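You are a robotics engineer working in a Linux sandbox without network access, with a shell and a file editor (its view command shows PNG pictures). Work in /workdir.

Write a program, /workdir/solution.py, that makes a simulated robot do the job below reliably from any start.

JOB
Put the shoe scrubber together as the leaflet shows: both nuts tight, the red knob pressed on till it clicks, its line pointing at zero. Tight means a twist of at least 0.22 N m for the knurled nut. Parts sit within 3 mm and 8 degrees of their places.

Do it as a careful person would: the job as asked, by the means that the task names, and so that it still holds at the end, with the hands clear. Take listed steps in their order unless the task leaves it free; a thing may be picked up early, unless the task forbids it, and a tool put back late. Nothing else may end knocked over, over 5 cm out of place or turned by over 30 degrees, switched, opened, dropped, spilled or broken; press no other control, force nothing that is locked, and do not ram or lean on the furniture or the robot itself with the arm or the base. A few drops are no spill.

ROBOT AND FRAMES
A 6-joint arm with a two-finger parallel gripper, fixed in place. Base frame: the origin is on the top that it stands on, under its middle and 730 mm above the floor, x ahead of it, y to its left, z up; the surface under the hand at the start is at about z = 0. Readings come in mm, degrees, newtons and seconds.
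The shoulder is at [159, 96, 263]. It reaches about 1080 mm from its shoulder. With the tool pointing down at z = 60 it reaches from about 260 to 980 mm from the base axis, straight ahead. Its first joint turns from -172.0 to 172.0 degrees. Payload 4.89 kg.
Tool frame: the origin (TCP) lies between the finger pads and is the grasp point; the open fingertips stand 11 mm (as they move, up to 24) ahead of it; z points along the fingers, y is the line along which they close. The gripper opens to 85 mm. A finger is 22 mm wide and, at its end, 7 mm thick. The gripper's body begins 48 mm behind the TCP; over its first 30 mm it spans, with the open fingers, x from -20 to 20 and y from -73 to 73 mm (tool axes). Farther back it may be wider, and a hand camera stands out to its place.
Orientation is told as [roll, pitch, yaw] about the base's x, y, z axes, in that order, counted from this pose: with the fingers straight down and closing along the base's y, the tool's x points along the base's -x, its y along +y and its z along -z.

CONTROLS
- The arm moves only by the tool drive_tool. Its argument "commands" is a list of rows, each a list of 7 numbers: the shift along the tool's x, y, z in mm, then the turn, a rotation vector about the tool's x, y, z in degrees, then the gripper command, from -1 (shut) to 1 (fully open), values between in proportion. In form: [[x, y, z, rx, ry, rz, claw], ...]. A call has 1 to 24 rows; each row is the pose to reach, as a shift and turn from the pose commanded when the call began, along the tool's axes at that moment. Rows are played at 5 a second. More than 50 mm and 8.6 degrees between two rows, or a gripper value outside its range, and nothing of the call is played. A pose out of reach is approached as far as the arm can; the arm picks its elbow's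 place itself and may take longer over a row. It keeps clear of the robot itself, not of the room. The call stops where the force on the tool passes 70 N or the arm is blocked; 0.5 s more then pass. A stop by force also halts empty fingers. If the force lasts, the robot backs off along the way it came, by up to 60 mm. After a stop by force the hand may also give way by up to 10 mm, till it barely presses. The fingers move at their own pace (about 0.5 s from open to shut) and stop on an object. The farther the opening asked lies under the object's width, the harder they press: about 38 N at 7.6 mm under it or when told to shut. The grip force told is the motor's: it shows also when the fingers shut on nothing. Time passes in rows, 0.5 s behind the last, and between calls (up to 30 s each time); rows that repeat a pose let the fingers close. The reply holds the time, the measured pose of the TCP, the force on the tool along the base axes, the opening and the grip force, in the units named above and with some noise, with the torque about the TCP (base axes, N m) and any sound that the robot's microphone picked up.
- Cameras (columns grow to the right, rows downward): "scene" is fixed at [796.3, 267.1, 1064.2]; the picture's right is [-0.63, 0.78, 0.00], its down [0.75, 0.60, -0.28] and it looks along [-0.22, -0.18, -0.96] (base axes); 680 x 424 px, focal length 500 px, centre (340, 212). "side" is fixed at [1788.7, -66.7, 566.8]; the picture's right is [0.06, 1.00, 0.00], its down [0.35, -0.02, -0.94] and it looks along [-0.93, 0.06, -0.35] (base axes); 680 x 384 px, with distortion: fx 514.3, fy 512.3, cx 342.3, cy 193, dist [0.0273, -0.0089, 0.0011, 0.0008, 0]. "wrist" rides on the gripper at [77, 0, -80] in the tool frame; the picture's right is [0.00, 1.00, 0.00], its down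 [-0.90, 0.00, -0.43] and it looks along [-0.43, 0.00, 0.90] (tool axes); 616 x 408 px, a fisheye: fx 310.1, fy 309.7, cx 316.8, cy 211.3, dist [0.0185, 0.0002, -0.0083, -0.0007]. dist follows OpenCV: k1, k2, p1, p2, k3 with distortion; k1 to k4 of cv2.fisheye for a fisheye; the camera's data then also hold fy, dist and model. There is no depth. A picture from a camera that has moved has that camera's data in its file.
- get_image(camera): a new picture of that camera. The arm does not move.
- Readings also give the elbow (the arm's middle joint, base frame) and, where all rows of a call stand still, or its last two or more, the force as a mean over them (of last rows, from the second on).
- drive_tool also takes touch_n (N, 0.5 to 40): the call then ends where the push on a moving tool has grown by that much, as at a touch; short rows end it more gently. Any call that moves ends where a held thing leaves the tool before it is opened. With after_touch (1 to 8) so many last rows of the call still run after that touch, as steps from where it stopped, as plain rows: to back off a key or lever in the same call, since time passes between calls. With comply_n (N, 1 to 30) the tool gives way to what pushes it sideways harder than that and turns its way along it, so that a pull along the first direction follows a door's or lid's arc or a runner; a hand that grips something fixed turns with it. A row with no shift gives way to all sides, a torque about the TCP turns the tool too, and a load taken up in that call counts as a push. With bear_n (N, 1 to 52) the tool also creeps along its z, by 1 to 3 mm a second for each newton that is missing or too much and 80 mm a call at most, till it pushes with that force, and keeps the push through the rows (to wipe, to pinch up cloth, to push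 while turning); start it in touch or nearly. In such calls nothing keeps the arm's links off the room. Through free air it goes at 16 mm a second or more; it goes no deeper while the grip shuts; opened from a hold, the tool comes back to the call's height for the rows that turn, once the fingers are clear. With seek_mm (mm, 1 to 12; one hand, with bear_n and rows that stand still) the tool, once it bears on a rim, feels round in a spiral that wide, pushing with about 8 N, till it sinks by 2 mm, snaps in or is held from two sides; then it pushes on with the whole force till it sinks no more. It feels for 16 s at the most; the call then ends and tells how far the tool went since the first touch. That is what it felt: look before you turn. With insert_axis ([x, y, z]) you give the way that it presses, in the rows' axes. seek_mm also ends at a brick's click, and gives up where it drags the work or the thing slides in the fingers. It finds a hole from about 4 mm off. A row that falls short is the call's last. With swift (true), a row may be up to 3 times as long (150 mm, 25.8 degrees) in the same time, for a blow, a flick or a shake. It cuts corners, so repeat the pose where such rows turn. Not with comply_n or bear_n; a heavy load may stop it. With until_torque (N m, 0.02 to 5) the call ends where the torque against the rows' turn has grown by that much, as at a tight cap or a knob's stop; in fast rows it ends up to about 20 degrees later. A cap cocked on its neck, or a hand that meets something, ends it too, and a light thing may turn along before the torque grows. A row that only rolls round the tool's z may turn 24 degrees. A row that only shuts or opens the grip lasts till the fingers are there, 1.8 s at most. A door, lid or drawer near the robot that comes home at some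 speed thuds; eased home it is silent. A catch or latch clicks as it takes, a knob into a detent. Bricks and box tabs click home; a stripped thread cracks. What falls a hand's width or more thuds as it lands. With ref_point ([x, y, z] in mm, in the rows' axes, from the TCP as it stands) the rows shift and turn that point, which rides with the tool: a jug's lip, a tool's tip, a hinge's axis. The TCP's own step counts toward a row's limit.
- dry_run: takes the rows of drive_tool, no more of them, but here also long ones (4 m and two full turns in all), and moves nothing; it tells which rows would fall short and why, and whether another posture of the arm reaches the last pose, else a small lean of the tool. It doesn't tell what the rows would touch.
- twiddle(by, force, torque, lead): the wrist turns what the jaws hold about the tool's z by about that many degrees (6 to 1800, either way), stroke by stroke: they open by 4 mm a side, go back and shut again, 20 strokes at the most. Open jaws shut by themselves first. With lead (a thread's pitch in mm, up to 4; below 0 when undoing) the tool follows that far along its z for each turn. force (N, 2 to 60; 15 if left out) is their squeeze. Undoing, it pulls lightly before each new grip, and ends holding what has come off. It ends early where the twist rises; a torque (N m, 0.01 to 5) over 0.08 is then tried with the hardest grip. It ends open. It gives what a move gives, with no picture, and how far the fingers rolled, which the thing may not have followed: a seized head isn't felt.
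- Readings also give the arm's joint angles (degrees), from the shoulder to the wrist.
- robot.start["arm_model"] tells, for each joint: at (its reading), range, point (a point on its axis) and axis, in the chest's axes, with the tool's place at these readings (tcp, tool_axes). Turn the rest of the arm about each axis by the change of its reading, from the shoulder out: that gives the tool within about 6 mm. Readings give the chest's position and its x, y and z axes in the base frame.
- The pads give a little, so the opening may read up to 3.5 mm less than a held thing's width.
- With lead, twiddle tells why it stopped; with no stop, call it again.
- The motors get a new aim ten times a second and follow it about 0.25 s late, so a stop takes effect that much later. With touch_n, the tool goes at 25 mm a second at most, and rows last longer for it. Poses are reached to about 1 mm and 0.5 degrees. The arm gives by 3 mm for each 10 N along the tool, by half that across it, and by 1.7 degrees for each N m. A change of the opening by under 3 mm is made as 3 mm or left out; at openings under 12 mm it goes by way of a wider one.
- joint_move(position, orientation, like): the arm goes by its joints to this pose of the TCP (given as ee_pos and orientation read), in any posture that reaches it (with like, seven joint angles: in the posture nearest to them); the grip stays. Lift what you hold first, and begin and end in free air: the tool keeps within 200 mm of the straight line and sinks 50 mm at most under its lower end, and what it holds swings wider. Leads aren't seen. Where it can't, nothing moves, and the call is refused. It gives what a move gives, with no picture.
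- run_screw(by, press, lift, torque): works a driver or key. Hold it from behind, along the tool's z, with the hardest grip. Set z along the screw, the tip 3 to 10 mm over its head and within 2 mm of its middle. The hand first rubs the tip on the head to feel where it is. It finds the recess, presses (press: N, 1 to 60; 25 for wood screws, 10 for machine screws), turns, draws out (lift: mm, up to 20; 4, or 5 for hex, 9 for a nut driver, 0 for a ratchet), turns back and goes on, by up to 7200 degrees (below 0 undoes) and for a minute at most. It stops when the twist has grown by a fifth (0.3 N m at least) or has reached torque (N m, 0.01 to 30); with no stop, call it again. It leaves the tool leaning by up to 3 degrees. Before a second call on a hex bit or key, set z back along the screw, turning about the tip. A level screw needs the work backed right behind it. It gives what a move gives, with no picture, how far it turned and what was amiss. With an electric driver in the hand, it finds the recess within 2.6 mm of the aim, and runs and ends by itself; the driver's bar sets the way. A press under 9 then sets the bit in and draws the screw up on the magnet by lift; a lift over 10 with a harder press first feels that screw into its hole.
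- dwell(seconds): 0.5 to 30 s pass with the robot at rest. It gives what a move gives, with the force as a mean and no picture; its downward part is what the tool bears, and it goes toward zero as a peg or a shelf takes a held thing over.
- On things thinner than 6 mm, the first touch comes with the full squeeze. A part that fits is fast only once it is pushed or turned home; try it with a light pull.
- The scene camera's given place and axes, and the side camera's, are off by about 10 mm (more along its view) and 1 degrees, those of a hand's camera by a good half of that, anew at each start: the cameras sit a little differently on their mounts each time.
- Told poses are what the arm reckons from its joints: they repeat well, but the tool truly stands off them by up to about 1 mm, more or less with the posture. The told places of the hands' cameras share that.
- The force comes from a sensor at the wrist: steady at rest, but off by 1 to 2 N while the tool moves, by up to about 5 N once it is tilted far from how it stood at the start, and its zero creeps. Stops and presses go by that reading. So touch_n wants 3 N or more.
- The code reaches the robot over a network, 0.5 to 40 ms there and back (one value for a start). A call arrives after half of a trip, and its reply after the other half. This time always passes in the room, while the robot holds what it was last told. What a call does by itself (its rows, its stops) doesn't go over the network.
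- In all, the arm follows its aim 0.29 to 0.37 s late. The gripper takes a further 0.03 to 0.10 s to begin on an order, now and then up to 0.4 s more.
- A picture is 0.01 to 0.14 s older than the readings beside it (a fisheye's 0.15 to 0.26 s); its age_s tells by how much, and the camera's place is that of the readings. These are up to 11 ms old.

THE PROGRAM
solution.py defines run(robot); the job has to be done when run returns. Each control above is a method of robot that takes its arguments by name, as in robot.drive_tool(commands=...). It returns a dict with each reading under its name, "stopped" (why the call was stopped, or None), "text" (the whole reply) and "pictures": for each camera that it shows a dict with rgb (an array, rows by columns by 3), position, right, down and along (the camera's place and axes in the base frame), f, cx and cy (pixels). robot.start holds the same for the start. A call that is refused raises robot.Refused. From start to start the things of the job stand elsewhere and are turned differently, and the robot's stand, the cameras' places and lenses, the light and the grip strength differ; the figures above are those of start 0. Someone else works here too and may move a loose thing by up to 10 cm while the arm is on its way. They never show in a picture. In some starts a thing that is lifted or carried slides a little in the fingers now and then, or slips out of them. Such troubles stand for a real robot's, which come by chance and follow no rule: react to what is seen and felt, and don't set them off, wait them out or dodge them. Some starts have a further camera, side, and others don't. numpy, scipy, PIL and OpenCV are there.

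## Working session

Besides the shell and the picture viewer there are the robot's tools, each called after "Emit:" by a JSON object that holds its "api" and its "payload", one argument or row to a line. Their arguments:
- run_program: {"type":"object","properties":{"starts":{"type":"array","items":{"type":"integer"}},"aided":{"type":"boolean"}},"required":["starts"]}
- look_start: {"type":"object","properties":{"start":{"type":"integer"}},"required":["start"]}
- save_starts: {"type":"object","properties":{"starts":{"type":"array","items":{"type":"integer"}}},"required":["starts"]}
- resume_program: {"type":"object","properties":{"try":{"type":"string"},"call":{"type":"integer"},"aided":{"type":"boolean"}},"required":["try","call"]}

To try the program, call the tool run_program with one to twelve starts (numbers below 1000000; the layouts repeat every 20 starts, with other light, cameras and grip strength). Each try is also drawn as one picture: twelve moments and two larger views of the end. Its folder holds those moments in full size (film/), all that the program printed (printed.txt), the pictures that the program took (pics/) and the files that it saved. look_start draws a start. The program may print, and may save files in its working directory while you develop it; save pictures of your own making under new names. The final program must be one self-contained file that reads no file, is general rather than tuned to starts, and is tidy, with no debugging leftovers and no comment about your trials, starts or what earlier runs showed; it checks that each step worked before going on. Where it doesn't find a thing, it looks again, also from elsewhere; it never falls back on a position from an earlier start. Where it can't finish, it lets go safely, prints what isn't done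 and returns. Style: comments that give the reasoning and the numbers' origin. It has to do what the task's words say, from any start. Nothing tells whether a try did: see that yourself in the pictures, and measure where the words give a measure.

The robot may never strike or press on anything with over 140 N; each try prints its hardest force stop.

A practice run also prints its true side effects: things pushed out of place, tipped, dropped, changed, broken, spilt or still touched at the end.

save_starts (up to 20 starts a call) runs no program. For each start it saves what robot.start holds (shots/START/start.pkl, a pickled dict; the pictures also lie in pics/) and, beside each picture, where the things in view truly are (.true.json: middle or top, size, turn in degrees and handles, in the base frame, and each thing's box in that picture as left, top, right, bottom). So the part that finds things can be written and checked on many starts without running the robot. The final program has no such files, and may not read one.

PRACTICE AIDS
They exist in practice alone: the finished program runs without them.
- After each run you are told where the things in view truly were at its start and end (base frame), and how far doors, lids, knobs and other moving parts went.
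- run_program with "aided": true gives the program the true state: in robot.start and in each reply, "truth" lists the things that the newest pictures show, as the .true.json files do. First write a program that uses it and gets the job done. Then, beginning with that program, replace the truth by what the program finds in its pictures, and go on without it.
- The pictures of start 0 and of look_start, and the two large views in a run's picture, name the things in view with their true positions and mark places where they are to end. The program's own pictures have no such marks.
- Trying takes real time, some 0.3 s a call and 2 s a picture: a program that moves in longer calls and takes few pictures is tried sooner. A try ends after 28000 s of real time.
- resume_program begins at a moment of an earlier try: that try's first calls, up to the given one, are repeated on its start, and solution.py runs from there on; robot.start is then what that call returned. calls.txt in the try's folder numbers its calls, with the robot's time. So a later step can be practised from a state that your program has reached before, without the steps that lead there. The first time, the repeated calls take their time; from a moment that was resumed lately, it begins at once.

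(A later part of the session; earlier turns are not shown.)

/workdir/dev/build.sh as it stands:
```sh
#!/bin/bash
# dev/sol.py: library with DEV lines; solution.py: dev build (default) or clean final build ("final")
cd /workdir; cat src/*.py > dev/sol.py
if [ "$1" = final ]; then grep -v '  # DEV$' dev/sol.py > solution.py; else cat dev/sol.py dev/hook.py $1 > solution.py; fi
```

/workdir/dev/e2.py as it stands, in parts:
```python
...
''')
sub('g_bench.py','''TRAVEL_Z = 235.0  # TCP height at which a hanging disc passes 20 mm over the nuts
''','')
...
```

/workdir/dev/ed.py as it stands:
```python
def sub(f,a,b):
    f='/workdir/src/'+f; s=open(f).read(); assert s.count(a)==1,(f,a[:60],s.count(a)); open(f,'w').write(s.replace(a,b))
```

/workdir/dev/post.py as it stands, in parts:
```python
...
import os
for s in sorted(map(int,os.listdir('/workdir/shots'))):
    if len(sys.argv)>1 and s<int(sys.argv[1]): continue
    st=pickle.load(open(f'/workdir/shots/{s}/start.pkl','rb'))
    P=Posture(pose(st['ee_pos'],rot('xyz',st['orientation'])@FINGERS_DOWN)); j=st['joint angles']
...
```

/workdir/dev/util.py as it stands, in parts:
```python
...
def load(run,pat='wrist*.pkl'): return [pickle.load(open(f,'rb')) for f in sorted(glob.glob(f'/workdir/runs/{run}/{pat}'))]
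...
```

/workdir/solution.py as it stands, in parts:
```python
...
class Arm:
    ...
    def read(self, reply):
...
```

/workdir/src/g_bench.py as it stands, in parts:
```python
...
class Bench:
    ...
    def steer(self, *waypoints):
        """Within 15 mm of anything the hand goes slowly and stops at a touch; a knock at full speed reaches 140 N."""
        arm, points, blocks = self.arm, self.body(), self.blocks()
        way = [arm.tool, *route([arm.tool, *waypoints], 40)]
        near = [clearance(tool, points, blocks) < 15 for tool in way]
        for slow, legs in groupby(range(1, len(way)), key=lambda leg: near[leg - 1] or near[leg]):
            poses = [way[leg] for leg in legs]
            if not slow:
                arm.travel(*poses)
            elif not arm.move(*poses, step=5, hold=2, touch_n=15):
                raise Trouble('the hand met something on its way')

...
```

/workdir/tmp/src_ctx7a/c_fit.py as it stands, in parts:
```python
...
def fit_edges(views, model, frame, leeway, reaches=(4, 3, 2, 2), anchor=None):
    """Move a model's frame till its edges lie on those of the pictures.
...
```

```bash
cd /workdir; cat src/b_view.py src/c_fit.py
```

```text
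# ------------------------------------------------------------------ pictures

class View:
    """A picture with its camera. The hand camera's also knows the tool's pose."""

    def __init__(self, picture, tool=None, opening=85.0, mount=np.zeros(6)):
        self.rgb = np.asarray(picture['rgb'], np.uint8)
        self.smooth = cv2.GaussianBlur(self.rgb.astype(np.float32), (0, 0), 0.7)
        self.focal = np.array([picture['f'], picture.get('fy', picture['f'])], float)
        self.centre = np.array([picture['cx'], picture['cy']], float)
        self.fisheye = picture.get('model') == 'fisheye'
        self.dist = np.asarray(picture.get('dist', np.zeros(4)), float)
        u, _, v = np.linalg.svd(np.stack([picture[k] for k in ('right', 'down', 'along')], 1))
        self.told = pose(picture['position'], u @ v)
        self.tool, self.screens = tool, finger_boxes(opening)
        self.remount(mount)

    def remount(self, mount):
        self.frame = nudged(self.told, mount)
        self.eye = self.frame[:3, 3]

    def bend(self, angle):
        """Factor by which the fisheye stretches a ray's angle off the axis."""
        a2, k = angle * angle, self.dist
        return 1 + a2 * (k[0] + a2 * (k[1] + a2 * (k[2] + a2 * k[3])))

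    def project(self, points):
        q = (np.asarray(points, float) - self.eye) @ self.frame[:3, :3]
        if self.fisheye:
            radius = np.hypot(q[..., 0], q[..., 1]) + 1e-9
            angle = np.minimum(np.arctan2(radius, q[..., 2]), 1.4)
            scale = angle * self.bend(angle) / radius
        else:
            scale = 1 / np.maximum(q[..., 2], 1e-3)
        return q[..., :2] * scale[..., None] * self.focal + self.centre

    def own_rays(self, pixels):
        m = (np.asarray(pixels, float) - self.centre) / self.focal
        radius = np.hypot(m[..., 0], m[..., 1]) + 1e-9
        angle = radius if self.fisheye else np.arctan(radius)
        if self.fisheye:
            for _ in range(6):
                angle = radius / self.bend(angle)
        return np.concatenate([m * (np.sin(angle) / radius)[..., None], np.cos(angle)[..., None]], -1)

    def at_height(self, point, z):
        """Where the line of sight through a point meets the height z."""
        ray = np.asarray(point, float) - self.eye
        return self.eye + ray * ((z - self.eye[2]) / ray[..., 2])[..., None]

    def sees(self, points):
        """Which points lie in the picture and are not behind a screen, which is a box in the tool's axes."""
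        points = np.asarray(points, float)
        uv = self.project(points)
        rows, columns = self.rgb.shape[:2]
        seen = (uv[..., 0] > 3) & (uv[..., 0] < columns - 4) & (uv[..., 1] > 3) & (uv[..., 1] < rows - 4)
        if self.fisheye:
            # The lens's image circle ends 1.06 rad off its axis.
            seen &= np.linalg.norm((uv - self.centre) / self.focal, axis=-1) < 1.03
        if self.tool is not None:
            to_tool = inverse(self.tool)
            eye, ends = apply(to_tool, self.eye), apply(to_tool, points)
            for low, high in self.screens:
                seen &= ~crosses_box(eye, ends, low, high)
        return seen

    def sample(self, uv):
        uv = np.asarray(uv, np.float32)
        return cv2.remap(self.smooth, uv[..., 0], uv[..., 1], cv2.INTER_CUBIC, borderMode=cv2.BORDER_REPLICATE)

    def flatten(self, frame, half_x, half_y, cell):
        """The x-y plane of a frame as a map (rows along y), its seen cells and their points."""
        x, y = np.meshgrid(np.arange(-half_x, half_x + cell / 2, cell), np.arange(-half_y, half_y + cell / 2, cell))
        points = apply(frame, np.stack([x, y, 0 * x], -1))
        return self.sample(self.project(points)), self.sees(points), points


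def tip_reach(opening):
    """How far the fingertips stand ahead of the TCP: they swing on 57 mm links, from 11 to 24 mm."""
    return np.sqrt(56.8 ** 2 - (opening / 2 - 5.4) ** 2) - 32.3


def finger_boxes(opening):
    """Boxes, in the tool's axes, around the pads, the knuckles and the palm."""
    tip, inner = tip_reach(opening), opening / 2
    boxes = [([-22, -75, -90], [22, 75, -46])]
    for side in (-1, 1):
        for x, y0, y1, z0, z1 in ((12, inner - 0.5, inner + 13, tip - 40, tip + 1.5),
                                  (21, inner - 9, inner + 36, -50, tip - 37)):
            boxes.append(([-x, min(side * y0, side * y1), z0], [x, max(side * y0, side * y1), z1]))
    return boxes


def crosses_box(eye, ends, low, high):
    """Whether the lines from eye to ends pass through an axis-parallel box."""
    way = ends - eye
    way = np.where(np.abs(way) < 1e-9, 1e-9, way)
    a, b = (np.asarray(low) - eye) / way, (np.asarray(high) - eye) / way
    enter, leave = np.minimum(a, b).max(-1), np.maximum(a, b).min(-1)
    return (enter < leave) & (enter < 1) & (leave > 0)


def calibrate(views):
    """The hand camera's true seat (a step in its own axes) and the number of matches that agree with it.

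    The arm's motion between pictures is known, so the two rays to any spot seen
    twice must meet; the seat is the one that makes them meet best.
    """
    sift = cv2.SIFT_create(1500, contrastThreshold=0.015, enable_precise_upscale=True)
    spots = []
    for view in views:
        view.remount(np.zeros(6))
        keys, looks = sift.detectAndCompute(cv2.cvtColor(view.smooth, cv2.COLOR_RGB2GRAY).astype(np.uint8), None)
        rays = view.own_rays(np.array([k.pt for k in keys]))
        clear = view.sees(apply(view.frame, rays * 300))
        spots.append((rays[clear], looks[clear]))
    first, second, rays_a, rays_b = [], [], [], []
    for i, one in enumerate(views):
        for j, other in enumerate(views[:i]):
            pairs = [(m.queryIdx, m.trainIdx) for m, n in cv2.BFMatcher().knnMatch(spots[i][1], spots[j][1], k=2)
                     if m.distance < 0.75 * n.distance]
            if not pairs:
                continue
            a, b = spots[i][0][np.array(pairs)[:, 0]], spots[j][0][np.array(pairs)[:, 1]]
            p, q = closest_points(one.eye, a @ one.frame[:3, :3].T, other.eye, b @ other.frame[:3, :3].T)
            # True matches lie on the table's things, and miss by no more than the seat's error explains.
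            ceiling = min(one.eye[2], other.eye[2]) - 60
            sound = (np.linalg.norm(p - q, axis=1) < 30) & (p[:, 2] > -60) & (p[:, 2] < ceiling)
            first += [i] * sound.sum()
            second += [j] * sound.sum()
            rays_a.append(a[sound])
            rays_b.append(b[sound])
    if len(first) < 60:
        return np.zeros(6), 0
    rays_a, rays_b = np.vstack(rays_a), np.vstack(rays_b)

    def misses(seat):
        frames = np.array([nudged(view.told, seat) for view in views])
        a = np.einsum('nij,nj->ni', frames[first, :3, :3], rays_a)
        b = np.einsum('nij,nj->ni', frames[second, :3, :3], rays_b)
        between = frames[second, :3, 3] - frames[first, :3, 3]
        across_a, across_b = np.cross(between, a), np.cross(between, b)
        return views[0].focal[0] * (across_a * b).sum(1) / np.sqrt((across_a ** 2 + across_b ** 2).sum(1))

    # The seat is off by about 5 mm and 0.6 degrees; that weak pull settles what the views leave open.
    pull = 0.3 / np.array([5, 5, 5, 0.6, 0.6, 0.6])
    seat = np.zeros(6)
    for pixels in (4, 1, 0.5):
        seat = least_squares(lambda s: np.r_[misses(s), s * pull], seat, loss='cauchy', f_scale=pixels).x
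    return seat, int((np.abs(misses(seat)) < 0.8).sum())


def closest_points(start_a, rays_a, start_b, rays_b):
    between = start_b - start_a
    cos = (rays_a * rays_b).sum(-1)
    along_a, along_b = rays_a @ between, rays_b @ between
    sin2 = 1 - cos * cos + 1e-9
    return (start_a + rays_a * ((along_a - cos * along_b) / sin2)[..., None],
            start_b + rays_b * ((cos * along_a - along_b) / sin2)[..., None])


# ------------------------------------------------------------------ fitting edges
# An edge model is a table with one row a sample: point (3), direction along the
# edge (3), direction out of the surface (3) and what is expected across it.

# Inside is darker, brighter, redder, bluer or just different; a bright line; a dark dot.
DARK, BRIGHT, REDDER, BLUER, ANY, LINE, DOT = range(7)


def edge_rows(points, along, out, kind):
    points = np.atleast_2d(np.asarray(points, float))
    return np.hstack([points, np.broadcast_to(along, points.shape), np.broadcast_to(out, points.shape),
                      np.full((len(points), 1), kind)])


def circle(radius, z, kind, count=36, at=(0, 0), hole=False):
    angle = (np.arange(count) + 0.5) * 2 * np.pi / count
    out = np.stack([np.cos(angle), np.sin(angle), 0 * angle], 1)
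    return edge_rows(out * radius + [at[0], at[1], z], np.cross(UP, out), -out if hole else out, kind)


def line(start, end, out, kind, count):
    start, end = np.array(start, float), np.array(end, float)
    share = (np.arange(count)[:, None] + 0.5) / count
    return edge_rows(start + (end - start) * share, (end - start) / np.linalg.norm(end - start), out, kind)


def rectangle(x0, x1, y0, y1, z, kind, counts, inset=0.0, hole=False):
    s = -1 if hole else 1
    return np.vstack([line([x0 + inset, y0, z], [x1 - inset, y0, z], [0, -s, 0], kind, counts[0]),
                      line([x0 + inset, y1, z], [x1 - inset, y1, z], [0, s, 0], kind, counts[0]),
                      line([x0, y0 + inset, z], [x0, y1 - inset, z], [-s, 0, 0], kind, counts[1]),
                      line([x1, y0 + inset, z], [x1, y1 - inset, z], [s, 0, 0], kind, counts[1])])


def facing(edges, eye):
    """Whether the wall under each sample is turned toward the eye."""
    return ((eye - edges[:, :3]) * edges[:, 6:9]).sum(1) > 0


def outline(edges, foot, eye):
    """Outline of a wall whose top edge is given: its foot where the wall is seen, else its top."""
    edges = edges.copy()
    edges[facing(edges, eye), 2] = foot
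    return edges


def hidden_by_drum(points, eye, at, radius, z0, z1):
    """Whether an upright cylinder stands between the eye and the points."""
    way = points - eye
    drop = np.minimum(way[:, 2], -1e-6)
    enter, leave = np.clip((z1 - eye[2]) / drop, 0, 1), np.clip((z0 - eye[2]) / drop, 0, 1)
    level = way[:, :2]
    share = np.clip(level @ (np.asarray(at) - eye[:2]) / ((level ** 2).sum(1) + 1e-9), enter, leave)
    return (leave > enter) & (np.linalg.norm(eye[:2] + level * share[:, None] - at, axis=1) < radius)


def edge_profiles(view, frame, edges, reach):
    """Strength of each sample's edge at half-pixel steps across it."""
    points = apply(frame, edges[:, :3])
    uv = view.project(points)
    along = view.project(points + 0.5 * edges[:, 3:6] @ frame[:3, :3].T) - uv
    along /= np.linalg.norm(along, axis=1, keepdims=True) + 1e-9
    across = np.stack([-along[:, 1], along[:, 0]], 1)
    out = view.project(points + 0.5 * edges[:, 6:9] @ frame[:3, :3].T) - uv
    across *= np.where((across * out).sum(1) < 0, -1, 1)[:, None]
    steps = np.arange(-2 * int(reach) - 5, 2 * int(reach) + 6) / 2
    row = uv[:, None] + across[:, None] * steps[:, None]
    colour = sum(view.sample(row + side * along[:, None]) for side in (-1, 0, 1)) / 3
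    # The logarithm makes an edge on a black part count like one on a white part.
    level = np.log(np.maximum(colour, 0) + 25)
    gain = 1 / (colour.mean((1, 2), keepdims=True) + 25)
    slope = (colour[:, 5:-3] - colour[:, 3:-5]) * gain
    grey = slope.mean(2)
    ridge = (level[:, 4:-4] - (level[:, :-8] + level[:, 8:]) / 2).mean(2)
    red = slope[..., 1:].mean(2) - slope[..., 0]
    blue = slope[..., 0] - slope[..., 2]
    kind = edges[:, 9, None]
    strength = np.select([kind == DARK, kind == BRIGHT, kind == REDDER, kind == BLUER, kind == LINE, kind == DOT],
                         [grey, -grey, red, blue, ridge, -ridge], np.sqrt((slope ** 2).mean(2)))
    return uv, across, steps[4:-4], strength


def find_edges(view, frame, edges, reach):
    """For each sample: the pixel of the edge near it, the direction across, and its strength."""
    uv, across, steps, strength = edge_profiles(view, frame, edges, reach)
    middle = strength[:, 1:-1]
    peaks = (middle >= strength[:, :-2]) & (middle > strength[:, 2:])
    merit = np.where(peaks, middle, 0) * np.exp(-0.7 * (steps[1:-1] / reach) ** 2)
    best = merit.argmax(1)
    n = np.arange(len(uv))
    before, top, after = strength[n, best], strength[n, best + 1], strength[n, best + 2]
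    shift = np.clip(0.5 * (before - after) / np.minimum(before - 2 * top + after, -1e-9), -0.5, 0.5)
    offset = steps[best + 1] + shift / 2
    return uv + across * offset[:, None], across, np.where(merit[n, best] > 0, top, 0)


class Fit:
    """A fitted pose, the share of the model's edges found on it and how many were in sight."""

    def __init__(self, frame, share, count):
        self.frame, self.share, self.count = frame, share, count
        self.at, self.yaw = frame[:3, 3], yaw_of(frame)


def fit_edges(views, model, frame, leeway, reaches=(4, 3, 2, 2), anchor=None):
    """Move a model's frame till its edges lie on those of the pictures.

    model(eye) gives the edges seen from a point of its frame. leeway tells how
    far each of the six ways may plausibly differ from the anchor.
    """
    anchor = frame if anchor is None else anchor
    stiffness = 1 / np.maximum(np.asarray(leeway, float), 1e-3)
    share, count = 0.0, 0
    for reach in reaches:
        found = []
        for view in views:
            edges = model(apply(inverse(frame), view.eye))
            edges = edges[view.sees(apply(frame, edges[:, :3]))]
            if len(edges):
                found.append((view, edges[:, :3], *find_edges(view, frame, edges, reach)))
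        if not found:
            return Fit(frame, 0.0, 0)
        strength = np.concatenate([f[4] for f in found])

        def misses(trial):
            return np.concatenate([((view.project(apply(trial, points)) - uv) * across).sum(1)
                                   for view, points, uv, across, _ in found])

        for _ in range(3):
            miss = misses(frame)
            slopes = np.stack([misses(nudged(frame, 0.01 * way)) - miss for way in np.eye(6)], 1) / 0.01
            # Neighbouring samples err alike, so each counts as good to a pixel only.
            weight = np.clip(strength / 0.06, 0, 1) ** 2 / (1 + (miss / (0.3 * reach)) ** 2) ** 2
            normal = slopes.T @ (slopes * weight[:, None]) + np.diag(stiffness ** 2)
            pull = slopes.T @ (miss * weight) + stiffness ** 2 * difference(anchor, frame)
            frame = nudged(frame, -np.linalg.solve(normal, pull))
        # Grain makes peaks of about 0.015; a true edge stands out from that.
        share, count = float(np.mean((np.abs(misses(frame)) < 0.9) & (strength > 0.025))), len(strength)
    return Fit(frame, share, count)


def edges_as_seen(view, model, frame):
    """A fitted model's edges, moved onto those of the picture. From this close, no model is exact to a pixel."""
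    edges = model(apply(inverse(frame), view.eye))
    edges = edges[view.sees(apply(frame, edges[:, :3]))]
    uv, across, strength = find_edges(view, frame, edges, 2)
    here = view.project(apply(frame, edges[:, :3]))
    millimetre_out = view.project(apply(frame, edges[:, :3] + edges[:, 6:9])) - here
    edges[:, :3] += edges[:, 6:9] * (((uv - here) * across).sum(1) / (millimetre_out * across).sum(1))[:, None]
    return edges[strength > 0.04]


def square_turn(views, frame):
    """By how much a square hole is turned from a frame's axes: the commonest direction of its edges.

    Both edges of its chamfer run alike, so it does not matter which of them catches the light.
    """
    angles, weights = [], []
    for view in views:
        rgb, seen, points = view.flatten(frame, 12, 12, 0.25)
        level = cv2.GaussianBlur(np.log(np.maximum(rgb, 0) + 25), (0, 0), 2.5)
        along_y, along_x = np.gradient(level, axis=(0, 1))
        near_hole = seen & (np.linalg.norm(points - frame[:3, 3], axis=-1) < 10.5)
        doubled = ((along_x + 1j * along_y) ** 2).sum(-1)[near_hole]
        angles.append(np.degrees(np.angle(doubled)) / 2)
        weights.append(np.abs(doubled))
    turns = np.arange(-45, 45, 0.25)
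    votes, _ = np.histogram(wrap(np.concatenate(angles), 90), np.r_[turns, 45] - 0.125, weights=np.concatenate(weights))
    return turns[(np.exp(-0.5 * (wrap(turns[:, None] - turns, 90) / 5) ** 2) @ votes).argmax()]


def line_turn(view, frame):
    """By how much the knob's white line is turned from a frame's y: the way to the pale spots on its red face."""
    rgb, _, points = view.flatten(frame, 13, 13, 0.25)
    spots = apply(inverse(frame), points) @ [1, 1j, 0]
    face = np.abs(spots) < 12
    pale = rgb[face][:, 1:].sum(1) / (rgb[face][:, 0] + 8)
    red, white = np.percentile(pale, [50, 99])
    return wrap(np.degrees(np.angle(ramp(pale, (red + white) / 2, white + 0.01) @ spots[face])) - 90)
```

```bash
cd /workdir; cat src/d_models.py src/e_find.py; sed -n 272,300p src/h_job.py
```

```text
# ------------------------------------------------------------------ the scrubber's shapes
# Measured on the parts. The base's frame lies on the table under its middle, x toward
# the teal panel, y toward the guard's channel. A part's frame lies in the middle of its top.

BASE_HALF, PANEL_Z, DECK_Z = (160.0, 85.0), 57.5, 58.0
SPINDLES = ((-100.0, -14.0), (30.0, -14.0))
SPINDLE_HALF, SHOULDER_Z, SPINDLE_TOP = 6.0, 146.0, 164.0
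RING, RING_TOP = (124.0, 42.0), 70.0
CHANNEL, CHANNEL_TOP = (-35.0, 62.0), 74.0
KNOB_PIN, KNOB_PIN_TOP, KNOB_TOP = (124.0, -40.0), 70.0, 80.0
NUT_TOP, THREAD_PITCH, NUT_TURNS = 172.0, 1.25, 6
GUARD_HALF, GUARD_HEIGHT = 99.5, 110.0
HUB, NUT_CAP = 15.0, 8.0  # radii of a collar's or disc's hub and of a nut's red cap


def base_edges(eye, stacks):
    """Edges of the base that stay in sight when its spindles are stacked to these heights."""
    pin = np.array([*KNOB_PIN, PANEL_Z])
    drain = [[-35.2 + 6 * i, -58 + 6 * j, DECK_Z] for i in (-1, 0, 1) for j in (-1, 0, 1)]
    parts = [outline(circle(25.5, RING_TOP, DARK, 40, RING), PANEL_Z, eye),
             outline(circle(21.3, RING_TOP - 1.5, DARK, 40, RING, hole=True), PANEL_Z, eye),
             outline(rectangle(-140.3, 70.3, 54.5, 69.4, CHANNEL_TOP, DARK, (30, 4), 2), DECK_Z, eye),
             outline(circle(7.8, 59.0, ANY, 16, KNOB_PIN), PANEL_Z, eye),
             edge_rows(drain, [1, 0, 0], [0, 1, 0], DOT), edge_rows(drain, [0, 1, 0], [1, 0, 0], DOT),
             line(pin + [0, 18.5, 0], pin + [0, 21.5, 0], [1, 0, 0], LINE, 3)]
    for (x, y), top in zip(SPINDLES, stacks):
        for i, j in ((1, 1), (1, -1), (-1, 1), (-1, -1)):
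            corner = np.array([x + i * SPINDLE_HALF, y + j * SPINDLE_HALF])
            if top < 130 and ((eye[:2] - corner) * [i, j] > 0).any():
                count = int(140 - top) // 6 + 2
                parts.append(line([*corner, top + 4], [*corner, SHOULDER_Z - 5], [i, -j, 0], ANY, count))
    edges = np.vstack(parts)
    hidden = np.zeros(len(edges), bool)
    for at, top in zip(SPINDLES, stacks):
        off_spindle = np.linalg.norm(edges[:, :2] - at, axis=1) > 12
        hidden |= off_spindle & hidden_by_drum(edges[:, :3], eye, at, 10, DECK_Z, SPINDLE_TOP + 8)
        if top > DECK_Z:
            hidden |= hidden_by_drum(edges[:, :3], eye, at, 44 if top > 80 else 27, DECK_Z, top - 2)
    return edges[~hidden]


def square_hole(half, kind):
    return rectangle(-half, half, -half, half, 0, kind, (8, 8), 1.0, hole=True)


def collar_edges(eye):
    flange = outline(circle(24.8, -13.2, DARK, 36), -14.3, eye)
    return np.vstack([square_hole(6.9, ANY), circle(14.4, 0, ANY, 24),
                      flange[~hidden_by_drum(flange[:, :3], eye, (0, 0), HUB + 1, -13, 0)]])


def disc_edges(eye):
    core = circle(22, -13, BRIGHT, 20)
    return np.vstack([square_hole(6.5, BRIGHT), circle(HUB, 0, ANY, 28),
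                      core[~hidden_by_drum(core[:, :3], eye, (0, 0), HUB + 1, -13, 0)]])


def nut_edges(eye):
    return np.vstack([circle(NUT_CAP, 0, REDDER, 32), circle(15, -0.5, ANY, 20)])


def knob_edges(eye):
    """The knob's white line runs from its middle toward its y."""
    rim, face = circle(15.4, -1.5, REDDER, 40), circle(14.1, 0, ANY, 32)
    round_edges = np.vstack([rim[~facing(rim, eye)], face[facing(face, eye)]])
    return np.vstack([round_edges[(round_edges[:, 1] < 0) | (np.abs(round_edges[:, 0]) > 3)],
                      line([-1.3, 3.5, 0], [-1.3, 14, 0], [-1, 0, 0], BRIGHT, 10),
                      line([1.3, 3.5, 0], [1.3, 14, 0], [1, 0, 0], BRIGHT, 10),
                      line([-0.6, 2.2, 0], [0.6, 2.2, 0], [0, -1, 0], BRIGHT, 2)])


def cup_edges(eye):
    return np.vstack([circle(20.8, -0.7, ANY, 40), circle(18.4, -0.7, BRIGHT, 40, hole=True)])


def guard_edges(eye):
    """The guard's top runs along its x. A side that is turned to the eye shows the face below instead."""
    top = rectangle(-GUARD_HALF, GUARD_HALF, -1.9, 1.9, 0, BLUER, (30, 4), 0.8)
    ends = [line([x, 0, -8], [x, 0, -85], [np.sign(x), 0, 0], BLUER, 8) for x in (-GUARD_HALF, GUARD_HALF)]
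    steep = abs(eye[1]) < 0.25 * eye[2]
    top = top[steep | ~facing(top, eye)]
    return top if abs(eye[1]) < 20 else np.vstack([top, *ends])


# ------------------------------------------------------------------ finding things by their colours

def ramp(value, low, high):
    return np.clip((value - low) / (high - low), 0, 1)


# How much a pixel is of each colour, from u = log(red / green) and v = log(green / blue), which do not
# change with the light. As (u, v), blue is (-0.45, -0.6), teal (-0.45, -0.07), yellow (0.2, 1.2), the cup's
# orange (0.4, 0.3) to (0.9, 1), red (0.9, 0) and the wood (0.2, 0.3). Colour casts shift these by about 0.05.
TINTS = {'blue': lambda u, v: ramp(-v, 0.2, 0.38) * ramp(-u, 0.05, 0.2),
         'teal': lambda u, v: ramp(-u, 0.13, 0.27) * ramp(v - 0.4 * u, -0.04, 0.03),
         'yellow': lambda u, v: ramp(v, 0.5, 0.8) * ramp(u, 0.46, 0.36),
         'warm': lambda u, v: ramp(u, 0.27, 0.38),
         'red': lambda u, v: ramp(u, 0.33, 0.55) * ramp(v, 0.36, 0.24),
         'grey': lambda u, v: ramp(np.hypot(u, v), 0.26, 0.14),
         'wood': lambda u, v: ramp(u, 0.06, 0.14) * ramp(v, 0.12, 0.2),
         'cool': lambda u, v: np.clip(-u - v, 0, 0.3)}


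class Chart:
    """A view's colours, laid out on level planes around a point. Heights count from that point's."""

    def __init__(self, view, centre, reach, cell=2.5):
        self.view, self.centre, self.reach, self.cell = view, np.asarray(centre, float), reach, cell
        self.planes = {}

    def layer(self, tint, z):
        """A tint, or the logarithm of the 'light', on a plane, and which of its cells are seen."""
        if z not in self.planes:
            rgb, seen, _ = self.view.flatten(pose(self.centre + z * UP), self.reach, self.reach, self.cell)
            self.planes[z] = cv2.split(np.log(np.maximum(rgb, 0) + 8)), seen
        (red, green, blue), seen = self.planes[z]
        values = (red + green + blue) / 3 if tint == 'light' else TINTS[tint](red - green, green - blue)
        return values, seen.astype(np.float32)

    def points(self, rows, columns, z):
        return self.centre + np.stack([columns, rows, 0 * rows], -1) * self.cell + [-self.reach, -self.reach, z]

    def mean(self, tint, z, kernel, power=1, needed=0.8):
        """Mean of a tint under a kernel, for each place of it; NaN where too little is seen."""
        values, seen = self.layer(tint, z)
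        kernel = kernel.astype(np.float32) / kernel.sum()
        total, share = (cv2.filter2D(layer, -1, kernel, borderType=cv2.BORDER_CONSTANT)
                        for layer in (values ** power * seen, seen))
        return total / np.where(share > needed, share, np.nan)

    def offsets(self, reach):
        steps = np.arange(-int(reach / self.cell), int(reach / self.cell) + 1) * self.cell
        return np.meshgrid(steps, steps)

    def ring(self, tint, z, inner, outer, power=1):
        radius = np.hypot(*self.offsets(outer))
        return self.mean(tint, z, (radius >= inner) & (radius <= outer), power, 0.5 if inner > 15 else 0.8)

    def unevenness(self, z, inner, outer):
        variance = self.ring('light', z, inner, outer, 2) - self.ring('light', z, inner, outer) ** 2
        return np.sqrt(np.maximum(variance, 0))

    def peaks(self, score, z, least):
        """(score, point) of the local bests, best first."""
        score = np.nan_to_num(score).astype(np.float32)
        best = (score >= cv2.dilate(score, np.ones((int(50 / self.cell) | 1,) * 2))) & (score > least)
        return sorted(zip(score[best].tolist(), self.points(*np.nonzero(best), z)), key=lambda peak: -peak[0])


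# Each score is a product of conditions, and near 1 where the part stands.

def coloured_disc_score(tint):
    def score(chart):
        return (chart.ring(tint, 26, 9, 19) * ramp(chart.ring(tint, 14, 25, 38), 0.1, 1)
                * (1 - chart.ring(tint, 8, 47, 56)))
    return score


def white_disc_score(chart):
    """A bright core with a dark hole, among grey bristles."""
    core = chart.ring('light', 24, 10, 18)
    return (np.tanh((core - chart.ring('light', 14, 27, 38) - chart.unevenness(14, 27, 38) / 2).clip(0) / 0.2)
            * np.tanh((core - chart.ring('light', 30, 0, 5)).clip(0) / 0.25)
            * chart.ring('grey', 24, 0, 20) * ramp(chart.ring('grey', 14, 25, 36), 0.2, 0.7)
            * ramp(chart.unevenness(24, 10, 18), 0.45, 0.15))


def collar_score(chart):
    """A dark patch, as dark toward its rim as within, on an even ground."""
    ground = chart.ring('light', 2, 30, 37) - chart.unevenness(2, 30, 37) / 2
    patch = np.maximum(chart.ring('light', 6, 17, 23), chart.ring('light', 14, 0, 14))
    return (np.tanh((ground - patch).clip(0) / 0.25) * chart.ring('grey', 10, 0, 21)
            * ramp(chart.ring('red', 24, 0, 14), 0.08, 0.01) * ramp(chart.unevenness(10, 8, 21), 0.45, 0.2))


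def nut_score(chart):
    """A red cap on a dark body."""
    body = chart.ring('light', 22, 11, 15.5)
    return (ramp(chart.ring('red', 24, 0, 6), 0.05, 1) * ramp(chart.ring('red', 24, 11.5, 16), 0.5, 0)
            * np.tanh((chart.ring('light', 2, 27, 34) - body).clip(0) / 0.3))


def knob_score(chart):
    return ramp(chart.ring('red', 22, 0, 14), 0.4, 0.95) * ramp(chart.ring('red', 12, 24, 32), 0.5, 0)


def cup_score(chart):
    """A warm patch that takes in both the cup's mouth and its foot; the knob is too small for that."""
    return (ramp(chart.ring('warm', 48, 0, 21), 0.4, 1) * ramp(chart.ring('warm', 4, 0, 19), 0.4, 1)
            * (1 - chart.ring('warm', 26, 36, 44)))


def search_base(view, centre, reach):
    """(score, frame) of the base: a teal panel and a teal rim around a deck that is not teal."""
    chart = Chart(view, [*centre[:2], 0], reach, 5.0)
    teal, seen = chart.layer('teal', PANEL_Z)
    east, north = chart.offsets(230)
    best = (0.0, upright(*centre[:2], 0))
    for yaw in range(0, 360, 4):
        cos, sin, _ = heading(yaw)
        x, y = east * cos + north * sin, north * cos - east * sin
        beyond = np.maximum(np.abs(x) - BASE_HALF[0], np.abs(y) - BASE_HALF[1])
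        zones = ((0.6, (beyond < -3) & (x > 84)), (0.4, (beyond < 0) & (beyond > -9) & (x < 84)),
                 (-0.8, (beyond < -16) & (x < 68)), (-0.4, (beyond > 15) & (beyond < 40)))
        kernel = sum(weight * zone / zone.sum() for weight, zone in zones).astype(np.float32)
        score = cv2.filter2D(teal * seen, -1, kernel, borderType=cv2.BORDER_CONSTANT)
        cell = np.unravel_index(score.argmax(), score.shape)
        if score[cell] > best[0]:
            best = (float(score[cell]), upright(*chart.points(*cell, 0), yaw))
    return best


def search_guard(charts, z):
    """Likely (score, frame) of the guard's top: lines as long as it, bluer in each chart than what lies beyond."""
    first = charts[0]
    east, north = first.offsets(first.reach)
    layers = []
    for chart in charts:
        # The base and the blue discs are bluish too, but far more so than the clear guard.
        foreign = np.maximum(chart.layer('teal', z)[0], chart.layer('blue', z)[0])
        layers.append(np.dstack([*chart.layer('cool', z), cv2.dilate(cv2.blur(foreign, (3, 3)), np.ones((7, 7)))]))
    along = np.arange(-50, 51) * first.cell
    kernel = (np.abs(along) < GUARD_HALF) * first.cell / (2 * GUARD_HALF)
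    kernel -= (np.abs(along) > GUARD_HALF + 3) * kernel.max()
    lines = []
    for yaw in range(180):
        frame = upright(*(first.centre + z * UP), yaw)
        cos, sin, _ = heading(yaw)
        where = [((offset + first.reach) / first.cell).astype(np.float32)
                 for offset in (east * cos - north * sin, east * sin + north * cos)]
        contrasts = []
        for chart, layer in zip(charts, layers):
            cool, seen, foreign = cv2.split(cv2.remap(layer, *where, cv2.INTER_LINEAR))
            far_side = north > apply(inverse(frame), chart.view.eye)[1]
            beyond = np.where(far_side, np.roll(cool, -3, 0), np.roll(cool, 3, 0))
            contrast = np.tanh((cool - beyond).clip(0) / 0.08) * ramp(foreign, 0.9, 0.6)
            contrasts.append(np.where(seen > 0.99, contrast, 0.3))
        score = cv2.filter2D(np.min(contrasts, 0), -1, kernel[None], borderType=cv2.BORDER_CONSTANT)
        lines += [(float(score[cell]), frame @ upright(east[cell], north[cell], 0))
                  for cell in enumerate(score.argmax(1)) if score[cell] > 0.45]
    distinct = []
    for score, frame in sorted(lines, key=lambda found: -found[0]):
        steps = [np.abs(difference(other, frame)) for _, other in distinct]
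        if len(distinct) < 6 and all(step[1] > 12 or 12 < step[5] < 168 for step in steps):
            distinct.append((score, frame))
    return distinct


        def corner_offset():
            corner = [end * GUARD_HALF, 0, -GUARD_HEIGHT]
            return (apply(inverse(home) @ self.load_frame(), corner) - corner) * [end, 1, 1]

        # The end nearer to the fingers leads, if the arm allows. Tilted by 5 degrees, the other is 17 mm higher.
        nearer = np.sign(inverse(bench.load.held)[0, 3])
        end = max((nearer, -nearer), key=lambda end: min(Posture(tool(end, 8, 0, 20, 5)).spare, 3))
        for y in (0, -2, 2, -4, 4):
            arm.move(tool(end, -12, y, 22, 5), step=6, hold=2)
            arm.move(tool(end, -12, y, 4, 5), step=3, touch_n=9)
            log('feed', y, corner_offset(), bool(arm.stopped))  # DEV
            if corner_offset()[2] < 9:
                break
        else:
            raise Trouble('the splash guard would not go into its channel')
        arm.move(tool(end, 8, y, 4, 5), step=3, touch_n=5)
        x, y, _ = corner_offset()
        log('run up', corner_offset(), bool(arm.stopped))  # DEV
        arm.move(tool(end, x + 1, y, 3, 0), step=3, hold=2)
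        arm.move(tool(end, x, y, -2, 0), step=2, touch_n=6)
        log('lower', corner_offset(), self.load_frame()[2, 3], bool(arm.stopped), arm.force)  # DEV
        if self.load_frame()[2, 3] > seat.caught:
            raise Trouble('the splash guard caught on its channel')
        # It stands on its narrow edge, so the fingers stay close till it has come to rest.
        arm.release(GUARD.width + 3)

    def bring(self, seat):
        """Put a part into its seat, and return the height of its top."""
```

```bash
cd /workdir; dev/build.sh final; python3 - <<'E'
import ast,re,collections
src=open('/workdir/solution.py').read()
print(len(src.splitlines()),'lines')
for i,l in enumerate(src.splitlines(),1):
    if len(l)>120: print('long',i,len(l))
    if re.search(r'\blog\(',l) and 'np.log' not in l: print('log',i,l)
    if l.rstrip()!=l: print('trail',i)
t=ast.parse(src)
names=collections.Counter(re.findall(r'[A-Za-z_]\w*',src))
for n in ast.walk(t):
    if isinstance(n,(ast.FunctionDef,ast.ClassDef)) and names[n.name]<2: print('unused',n.name)
    if isinstance(n,ast.Name) and isinstance(n.ctx,ast.Store) and names[n.id]<2: print('unused var',n.id,n.lineno)
    if isinstance(n,ast.Attribute) and isinstance(n.ctx,ast.Store) and names[n.attr]<2: print('unused attr',n.attr,n.lineno)
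    if isinstance(n,ast.FunctionDef):
        loads={m.id for m in ast.walk(n) if isinstance(m,ast.Name) and isinstance(m.ctx,ast.Load)}
        for a in n.args.args:
            if a.arg not in loads and a.arg!='self': print('unused arg',n.name,a.arg)
        for m in ast.walk(n):
            if isinstance(m,ast.Name) and isinstance(m.ctx,ast.Store) and m.id not in loads and m.id!='_': print('unused local',n.name,m.id)
E
grep -n "anchor\|fisheye\b" solution.py | head -20; grep -n "#" solution.py | grep -i "run\|trial\|start\|found that\|showed\|seen" | cut -c1-170; dev/build.sh
```

```text
1953 lines
log 511 # How much a pixel is of each colour, from u = log(red / green) and v = log(green / blue), which do not
unused arg nut_edges eye
unused arg cup_edges eye
90:        self.fisheye = picture.get('model') == 'fisheye'
102:        """Factor by which the fisheye stretches a ray's angle off the axis."""
108:        if self.fisheye:
119:        angle = radius if self.fisheye else np.arctan(radius)
120:        if self.fisheye:
136:        if self.fisheye:
345:def fit_edges(views, model, frame, leeway, reaches=(4, 3, 2, 2), anchor=None):
349:    far each of the six ways may plausibly differ from the anchor.
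351:    anchor = frame if anchor is None else anchor
375:            pull = slopes.T @ (miss * weight) + stiffness ** 2 * difference(anchor, frame)
886:            # Something unseen stands about, so from now on the arm goes at 50 mm a second at most.
938:        # A pressing arm is sprung by about 1 mm for each 2 N, which would else stay in its aim.
1052:            # It is seen edge on, which shows neither a slide nor a swing.
1402:    # A nut rests on its thread's start.
1602:                # It is farther down the chamfer than before, so the tries start anew a little beyond where it slid to.
1688:        # Seen from along the base, the other spindle is in the way and the guard's height does not show.
```

```bash
cd /workdir/dev; python3 - <<'E'
from ed import sub
sub('c_fit.py','''def fit_edges(views, model, frame, leeway, reaches=(4, 3, 2, 2), anchor=None):''','''def fit_edges(views, model, frame, leeway, reaches=(4, 3, 2, 2)):''')
sub('c_fit.py','''    far each of the six ways may plausibly differ from the anchor.
    """
    anchor = frame if anchor is None else anchor
''','''    far the frame may plausibly move in each of its six ways; reaches tells, round
    by round, within how many pixels the edges are looked for.
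    """
    anchor = frame
''')
sub('g_bench.py','a knock at full speed reaches 140 N."""','at full speed a knock may pass 140 N."""')
import pickle,os,collections,numpy as np
c=collections.Counter(); f=[]
for s in os.listdir('/workdir/shots'):
    st=pickle.load(open(f'/workdir/shots/{s}/start.pkl','rb'))
    for k,p in st['pictures'].items():
        c[(k,p.get('model'),p['rgb'].shape,'dist' in p)]+=1
        if k=='wrist': f.append([p['f'],p['cx'],p['cy'],*p['dist']])
print(c); f=np.array(f); print(f.min(0),f.max(0))
E
awk 'length>120 && !/# DEV$/ {print FILENAME, FNR, length}' ../src/*.py; ./build.sh
```

```text
Counter({('scene', None, (424, 680, 3), False): 139, ('wrist', 'fisheye', (408, 616, 3), True): 139, ('side', 'radial', (384, 680, 3), True): 139})
[ 3.101e+02  3.168e+02  2.113e+02  1.850e-02  2.000e-04 -8.300e-03
 -7.000e-04] [ 3.101e+02  3.168e+02  2.113e+02  1.850e-02  2.000e-04 -8.300e-03
 -7.000e-04]
```

Emit:
{"api": "run_program", "payload": {
  "starts": [179,205,224,206],
  "aided": true
}}

```text
start 179: the program ran to its end; ended at 1811 s after 963 calls; force stops 0; side effects: none; picture: runs/036_start179/film.png
truly, at the start (base frame, mm): scrubber base middle [625.0, 72.0, 82.0], turned -58.0 degrees; seal collar middle [418.0, 195.0, 11.0], turned 145.0 degrees; blue brush disc middle [855.0, -270.0, 17.0], turned 146.0 degrees; yellow brush disc middle [854.0, -123.0, 17.0], turned 126.0 degrees; white brush disc middle [338.0, 139.0, 17.0], turned 155.0 degrees; seal collar middle [471.0, 248.0, 11.0], turned 120.0 degrees; blue brush disc middle [263.0, 214.0, 17.0], turned 120.0 degrees; yellow brush disc middle [781.0, -194.0, 17.0], turned 139.0 degrees; white brush disc middle [928.0, -199.0, 17.0], turned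 112.0 degrees; splash guard middle [752.0, -296.0, 59.0], turned 134.0 degrees; soap cup middle [317.0, 296.0, 27.0], turned 135.0 degrees; knurled nut middle [367.0, 246.0, 15.0], turned 135.0 degrees; knurled nut middle [433.0, 317.0, 15.0], turned -52.0 degrees; speed knob middle [384.0, 468.0, 10.0], turned -72.0 degrees
truly, at the end (base frame, mm): scrubber base middle [625.0, 72.0, 82.0], turned -58.0 degrees; blue brush disc middle [560.0, 149.0, 85.0], turned -147.0 degrees; yellow brush disc middle [630.0, 39.0, 111.0], turned 123.0 degrees; white brush disc middle [560.0, 149.0, 137.0], turned 123.0 degrees; seal collar middle [629.0, 39.0, 65.0], turned 125.0 degrees; blue brush disc middle [629.0, 39.0, 85.0], turned 123.0 degrees; yellow brush disc middle [560.0, 149.0, 111.0], turned -148.0 degrees; white brush disc middle [928.0, -199.0, 17.0], turned 112.0 degrees; splash guard middle [752.0, -296.0, 59.0], turned 134.0 degrees; soap cup middle [317.0, 296.0, 27.0], turned 135.0 degrees; knurled nut middle [367.0, 246.0, 15.0], turned 135.0 degrees; knurled nut middle [433.0, 317.0, 15.0], turned -52.0 degrees; speed knob middle [384.0, 468.0, 10.0], turned -72.0 degrees; shoe scrubber leaflet middle [374.0, -170.0, 133.0], turned 139.0 degrees
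Attempt 1: the white brush disc is not where it was.
Attempt 2: the white brush disc is not where it was.
Attempt 3: the white brush disc is not where it was.
Attempt 4: the white brush disc is not where it was.
Attempt 5: the white brush disc is not where it was.
Attempt 6: the white brush disc is not where it was.
Attempt 7: the white brush disc is not where it was.
Stopped, as no white brush disc was found. Not done: white brush disc, knurled nut, knurled nut, splash guard, speed knob, soap cup.

start 205: the program ran to its end; ended at 1306 s after 606 calls; force stops 0; side effects: none; picture: runs/036_start205/film.png
truly, at the start (base frame, mm): scrubber base middle [615.0, 11.0, 82.0], turned -159.0 degrees; seal collar middle [417.0, 194.0, 11.0], turned 145.0 degrees; blue brush disc middle [875.0, -270.0, 17.0], turned 157.0 degrees; yellow brush disc middle [847.0, -126.0, 17.0], turned 137.0 degrees; white brush disc middle [338.0, 138.0, 17.0], turned 155.0 degrees; seal collar middle [487.0, 247.0, 11.0], turned 74.0 degrees; blue brush disc middle [263.0, 213.0, 17.0], turned 120.0 degrees; yellow brush disc middle [789.0, -209.0, 17.0], turned 150.0 degrees; white brush disc middle [934.0, -187.0, 17.0], turned 123.0 degrees; splash guard middle [779.0, -315.0, 59.0], turned 145.0 degrees; soap cup middle [316.0, 295.0, 27.0], turned 135.0 degrees; knurled nut middle [367.0, 245.0, 15.0], turned 135.0 degrees; knurled nut middle [415.0, 347.0, 15.0], turned -14.0 degrees; speed knob middle [312.0, 395.0, 10.0], turned -42.0 degrees
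truly, at the end (base frame, mm): scrubber base middle [614.0, 12.0, 82.0], turned -159.0 degrees; seal collar middle [703.0, 60.0, 65.0], turned 109.0 degrees; blue brush disc middle [581.0, 14.0, 85.0], turned -161.0 degrees; yellow brush disc middle [703.0, 60.0, 111.0], turned 112.0 degrees; white brush disc middle [703.0, 60.0, 137.0], turned 110.0 degrees; seal collar middle [581.0, 14.0, 65.0], turned 20.0 degrees; blue brush disc middle [703.0, 60.0, 85.0], turned 114.0 degrees; yellow brush disc middle [581.0, 14.0, 111.0], turned -160.0 degrees; white brush disc middle [581.0, 14.0, 137.0], turned 111.0 degrees; splash guard middle [669.0, -34.0, 113.0], turned -159.0 degrees; soap cup middle [514.0, -72.0, 81.0], turned 127.0 degrees; knurled nut middle [703.0, 60.0, 161.0], turned 119.0 degrees; knurled nut middle [581.0, 14.0, 161.0], turned -75.0 degrees; speed knob middle [484.0, 5.0, 70.0], turned -160.0 degrees; shoe scrubber leaflet middle [360.0, -164.0, 133.0], turned 135.0 degrees
Attempt 1: the seal collar is not in the fingers as it should be.
Attempt 1: the splash guard would not go into its channel.
The shoe scrubber is put together.

start 224: the program ran to its end; ended at 1089 s after 490 calls; force stops 0; side effects: none; picture: runs/036_start224/film.png
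truly, at the start (base frame, mm): scrubber base middle [621.0, 55.0, 82.0], turned 42.0 degrees; seal collar middle [383.0, 226.0, 11.0], turned 148.0 degrees; blue brush disc middle [820.0, -243.0, 17.0], turned 140.0 degrees; yellow brush disc middle [835.0, -97.0, 17.0], turned 120.0 degrees; white brush disc middle [307.0, 165.0, 17.0], turned 158.0 degrees; seal collar middle [433.0, 282.0, 11.0], turned 123.0 degrees; blue brush disc middle [228.0, 236.0, 17.0], turned 123.0 degrees; yellow brush disc middle [755.0, -159.0, 17.0], turned 133.0 degrees; white brush disc middle [900.0, -180.0, 17.0], turned 106.0 degrees; splash guard middle [715.0, -258.0, 59.0], turned 128.0 degrees; soap cup middle [276.0, 321.0, 27.0], turned 138.0 degrees; knurled nut middle [330.0, 273.0, 15.0], turned 138.0 degrees; knurled nut middle [379.0, 329.0, 15.0], turned 138.0 degrees; speed knob middle [457.0, 433.0, 10.0], turned -171.0 degrees
truly, at the end (base frame, mm): scrubber base middle [620.0, 55.0, 82.0], turned 42.0 degrees; seal collar middle [554.0, -22.0, 65.0], turned 132.0 degrees; blue brush disc middle [652.0, 64.0, 85.0], turned -140.0 degrees; yellow brush disc middle [554.0, -22.0, 111.0], turned 132.0 degrees; white brush disc middle [554.0, -22.0, 137.0], turned 132.0 degrees; seal collar middle [652.0, 64.0, 65.0], turned 132.0 degrees; blue brush disc middle [555.0, -22.0, 85.0], turned 44.0 degrees; yellow brush disc middle [652.0, 64.0, 111.0], turned 132.0 degrees; white brush disc middle [652.0, 64.0, 137.0], turned 132.0 degrees; splash guard middle [553.0, 78.0, 113.0], turned -138.0 degrees; soap cup middle [684.0, 168.0, 81.0], turned -15.0 degrees; knurled nut middle [652.0, 64.0, 161.0], turned 143.0 degrees; knurled nut middle [555.0, -22.0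, 161.0], turned 84.0 degrees; speed knob middle [739.0, 108.0, 70.0], turned 44.0 degrees; shoe scrubber leaflet middle [345.0, -193.0, 133.0], turned 125.0 degrees; dark brush tray middle [803.0, -189.0, 9.0], turned 128.0 degrees
The shoe scrubber is put together.

start 206: the program ran to its end; ended at 1084 s after 516 calls; force stops 0; side effects: none; picture: runs/036_start206/film.png
truly, at the start (base frame, mm): scrubber base middle [470.0, 471.0, 82.0], turned 102.0 degrees; seal collar middle [260.0, 427.0, 11.0], turned -171.0 degrees; blue brush disc middle [868.0, 409.0, 17.0], turned -169.0 degrees; yellow brush disc middle [764.0, 513.0, 17.0], turned 171.0 degrees; white brush disc middle [241.0, 331.0, 17.0], turned -161.0 degrees; seal collar middle [262.0, 502.0, 11.0], turned 164.0 degrees; blue brush disc middle [135.0, 334.0, 17.0], turned 164.0 degrees; yellow brush disc middle [762.0, 411.0, 17.0], turned -176.0 degrees; white brush disc middle [870.0, 511.0, 17.0], turned 157.0 degrees; splash guard middle [813.0, 318.0, 59.0], turned 179.0 degrees; soap cup middle [117.0, 431.0, 27.0], turned 179.0 degrees; knurled nut middle [188.0, 429.0, 15.0], turned 179.0 degrees; knurled nut middle [178.0, 688.0, 11.0], turned -22.0 degrees; speed knob middle [119.0, 505.0, 14.0], turned -146.0 degrees; shoe scrubber leaflet middle [386.0, 115.0, 133.0], turned -171.0 degrees
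truly, at the end (base frame, mm): scrubber base middle [470.0, 471.0, 82.0], turned 102.0 degrees; seal collar middle [504.0, 376.0, 65.0], turned -169.0 degrees; blue brush disc middle [478.0, 503.0, 85.0], turned -168.0 degrees; yellow brush disc middle [477.0, 503.0, 111.0], turned -168.0 degrees; white brush disc middle [504.0, 376.0, 137.0], turned -168.0 degrees; seal collar middle [477.0, 503.0, 65.0], turned -170.0 degrees; blue brush disc middle [504.0, 376.0, 85.0], turned 103.0 degrees; yellow brush disc middle [505.0, 376.0, 111.0], turned -168.0 degrees; white brush disc middle [478.0, 503.0, 137.0], turned -168.0 degrees; splash guard middle [417.0, 423.0, 113.0], turned -78.0 degrees; soap cup middle [402.0, 584.0, 81.0], turned 56.0 degrees; knurled nut middle [477.0, 503.0, 161.0], turned 173.0 degrees; knurled nut middle [504.0, 376.0, 161.0], turned -75.0 degrees; speed knob middle [483.0, 600.0, 70.0], turned 103.0 degrees; dark parts tray middle [190.0, 411.0, 6.0], turned 179.0 degrees; shoe scrubber leaflet middle [386.0, 115.0, 133.0], turned -171.0 degrees
Attempt 1: the seal collar is not where it was.
The shoe scrubber is put together.
```

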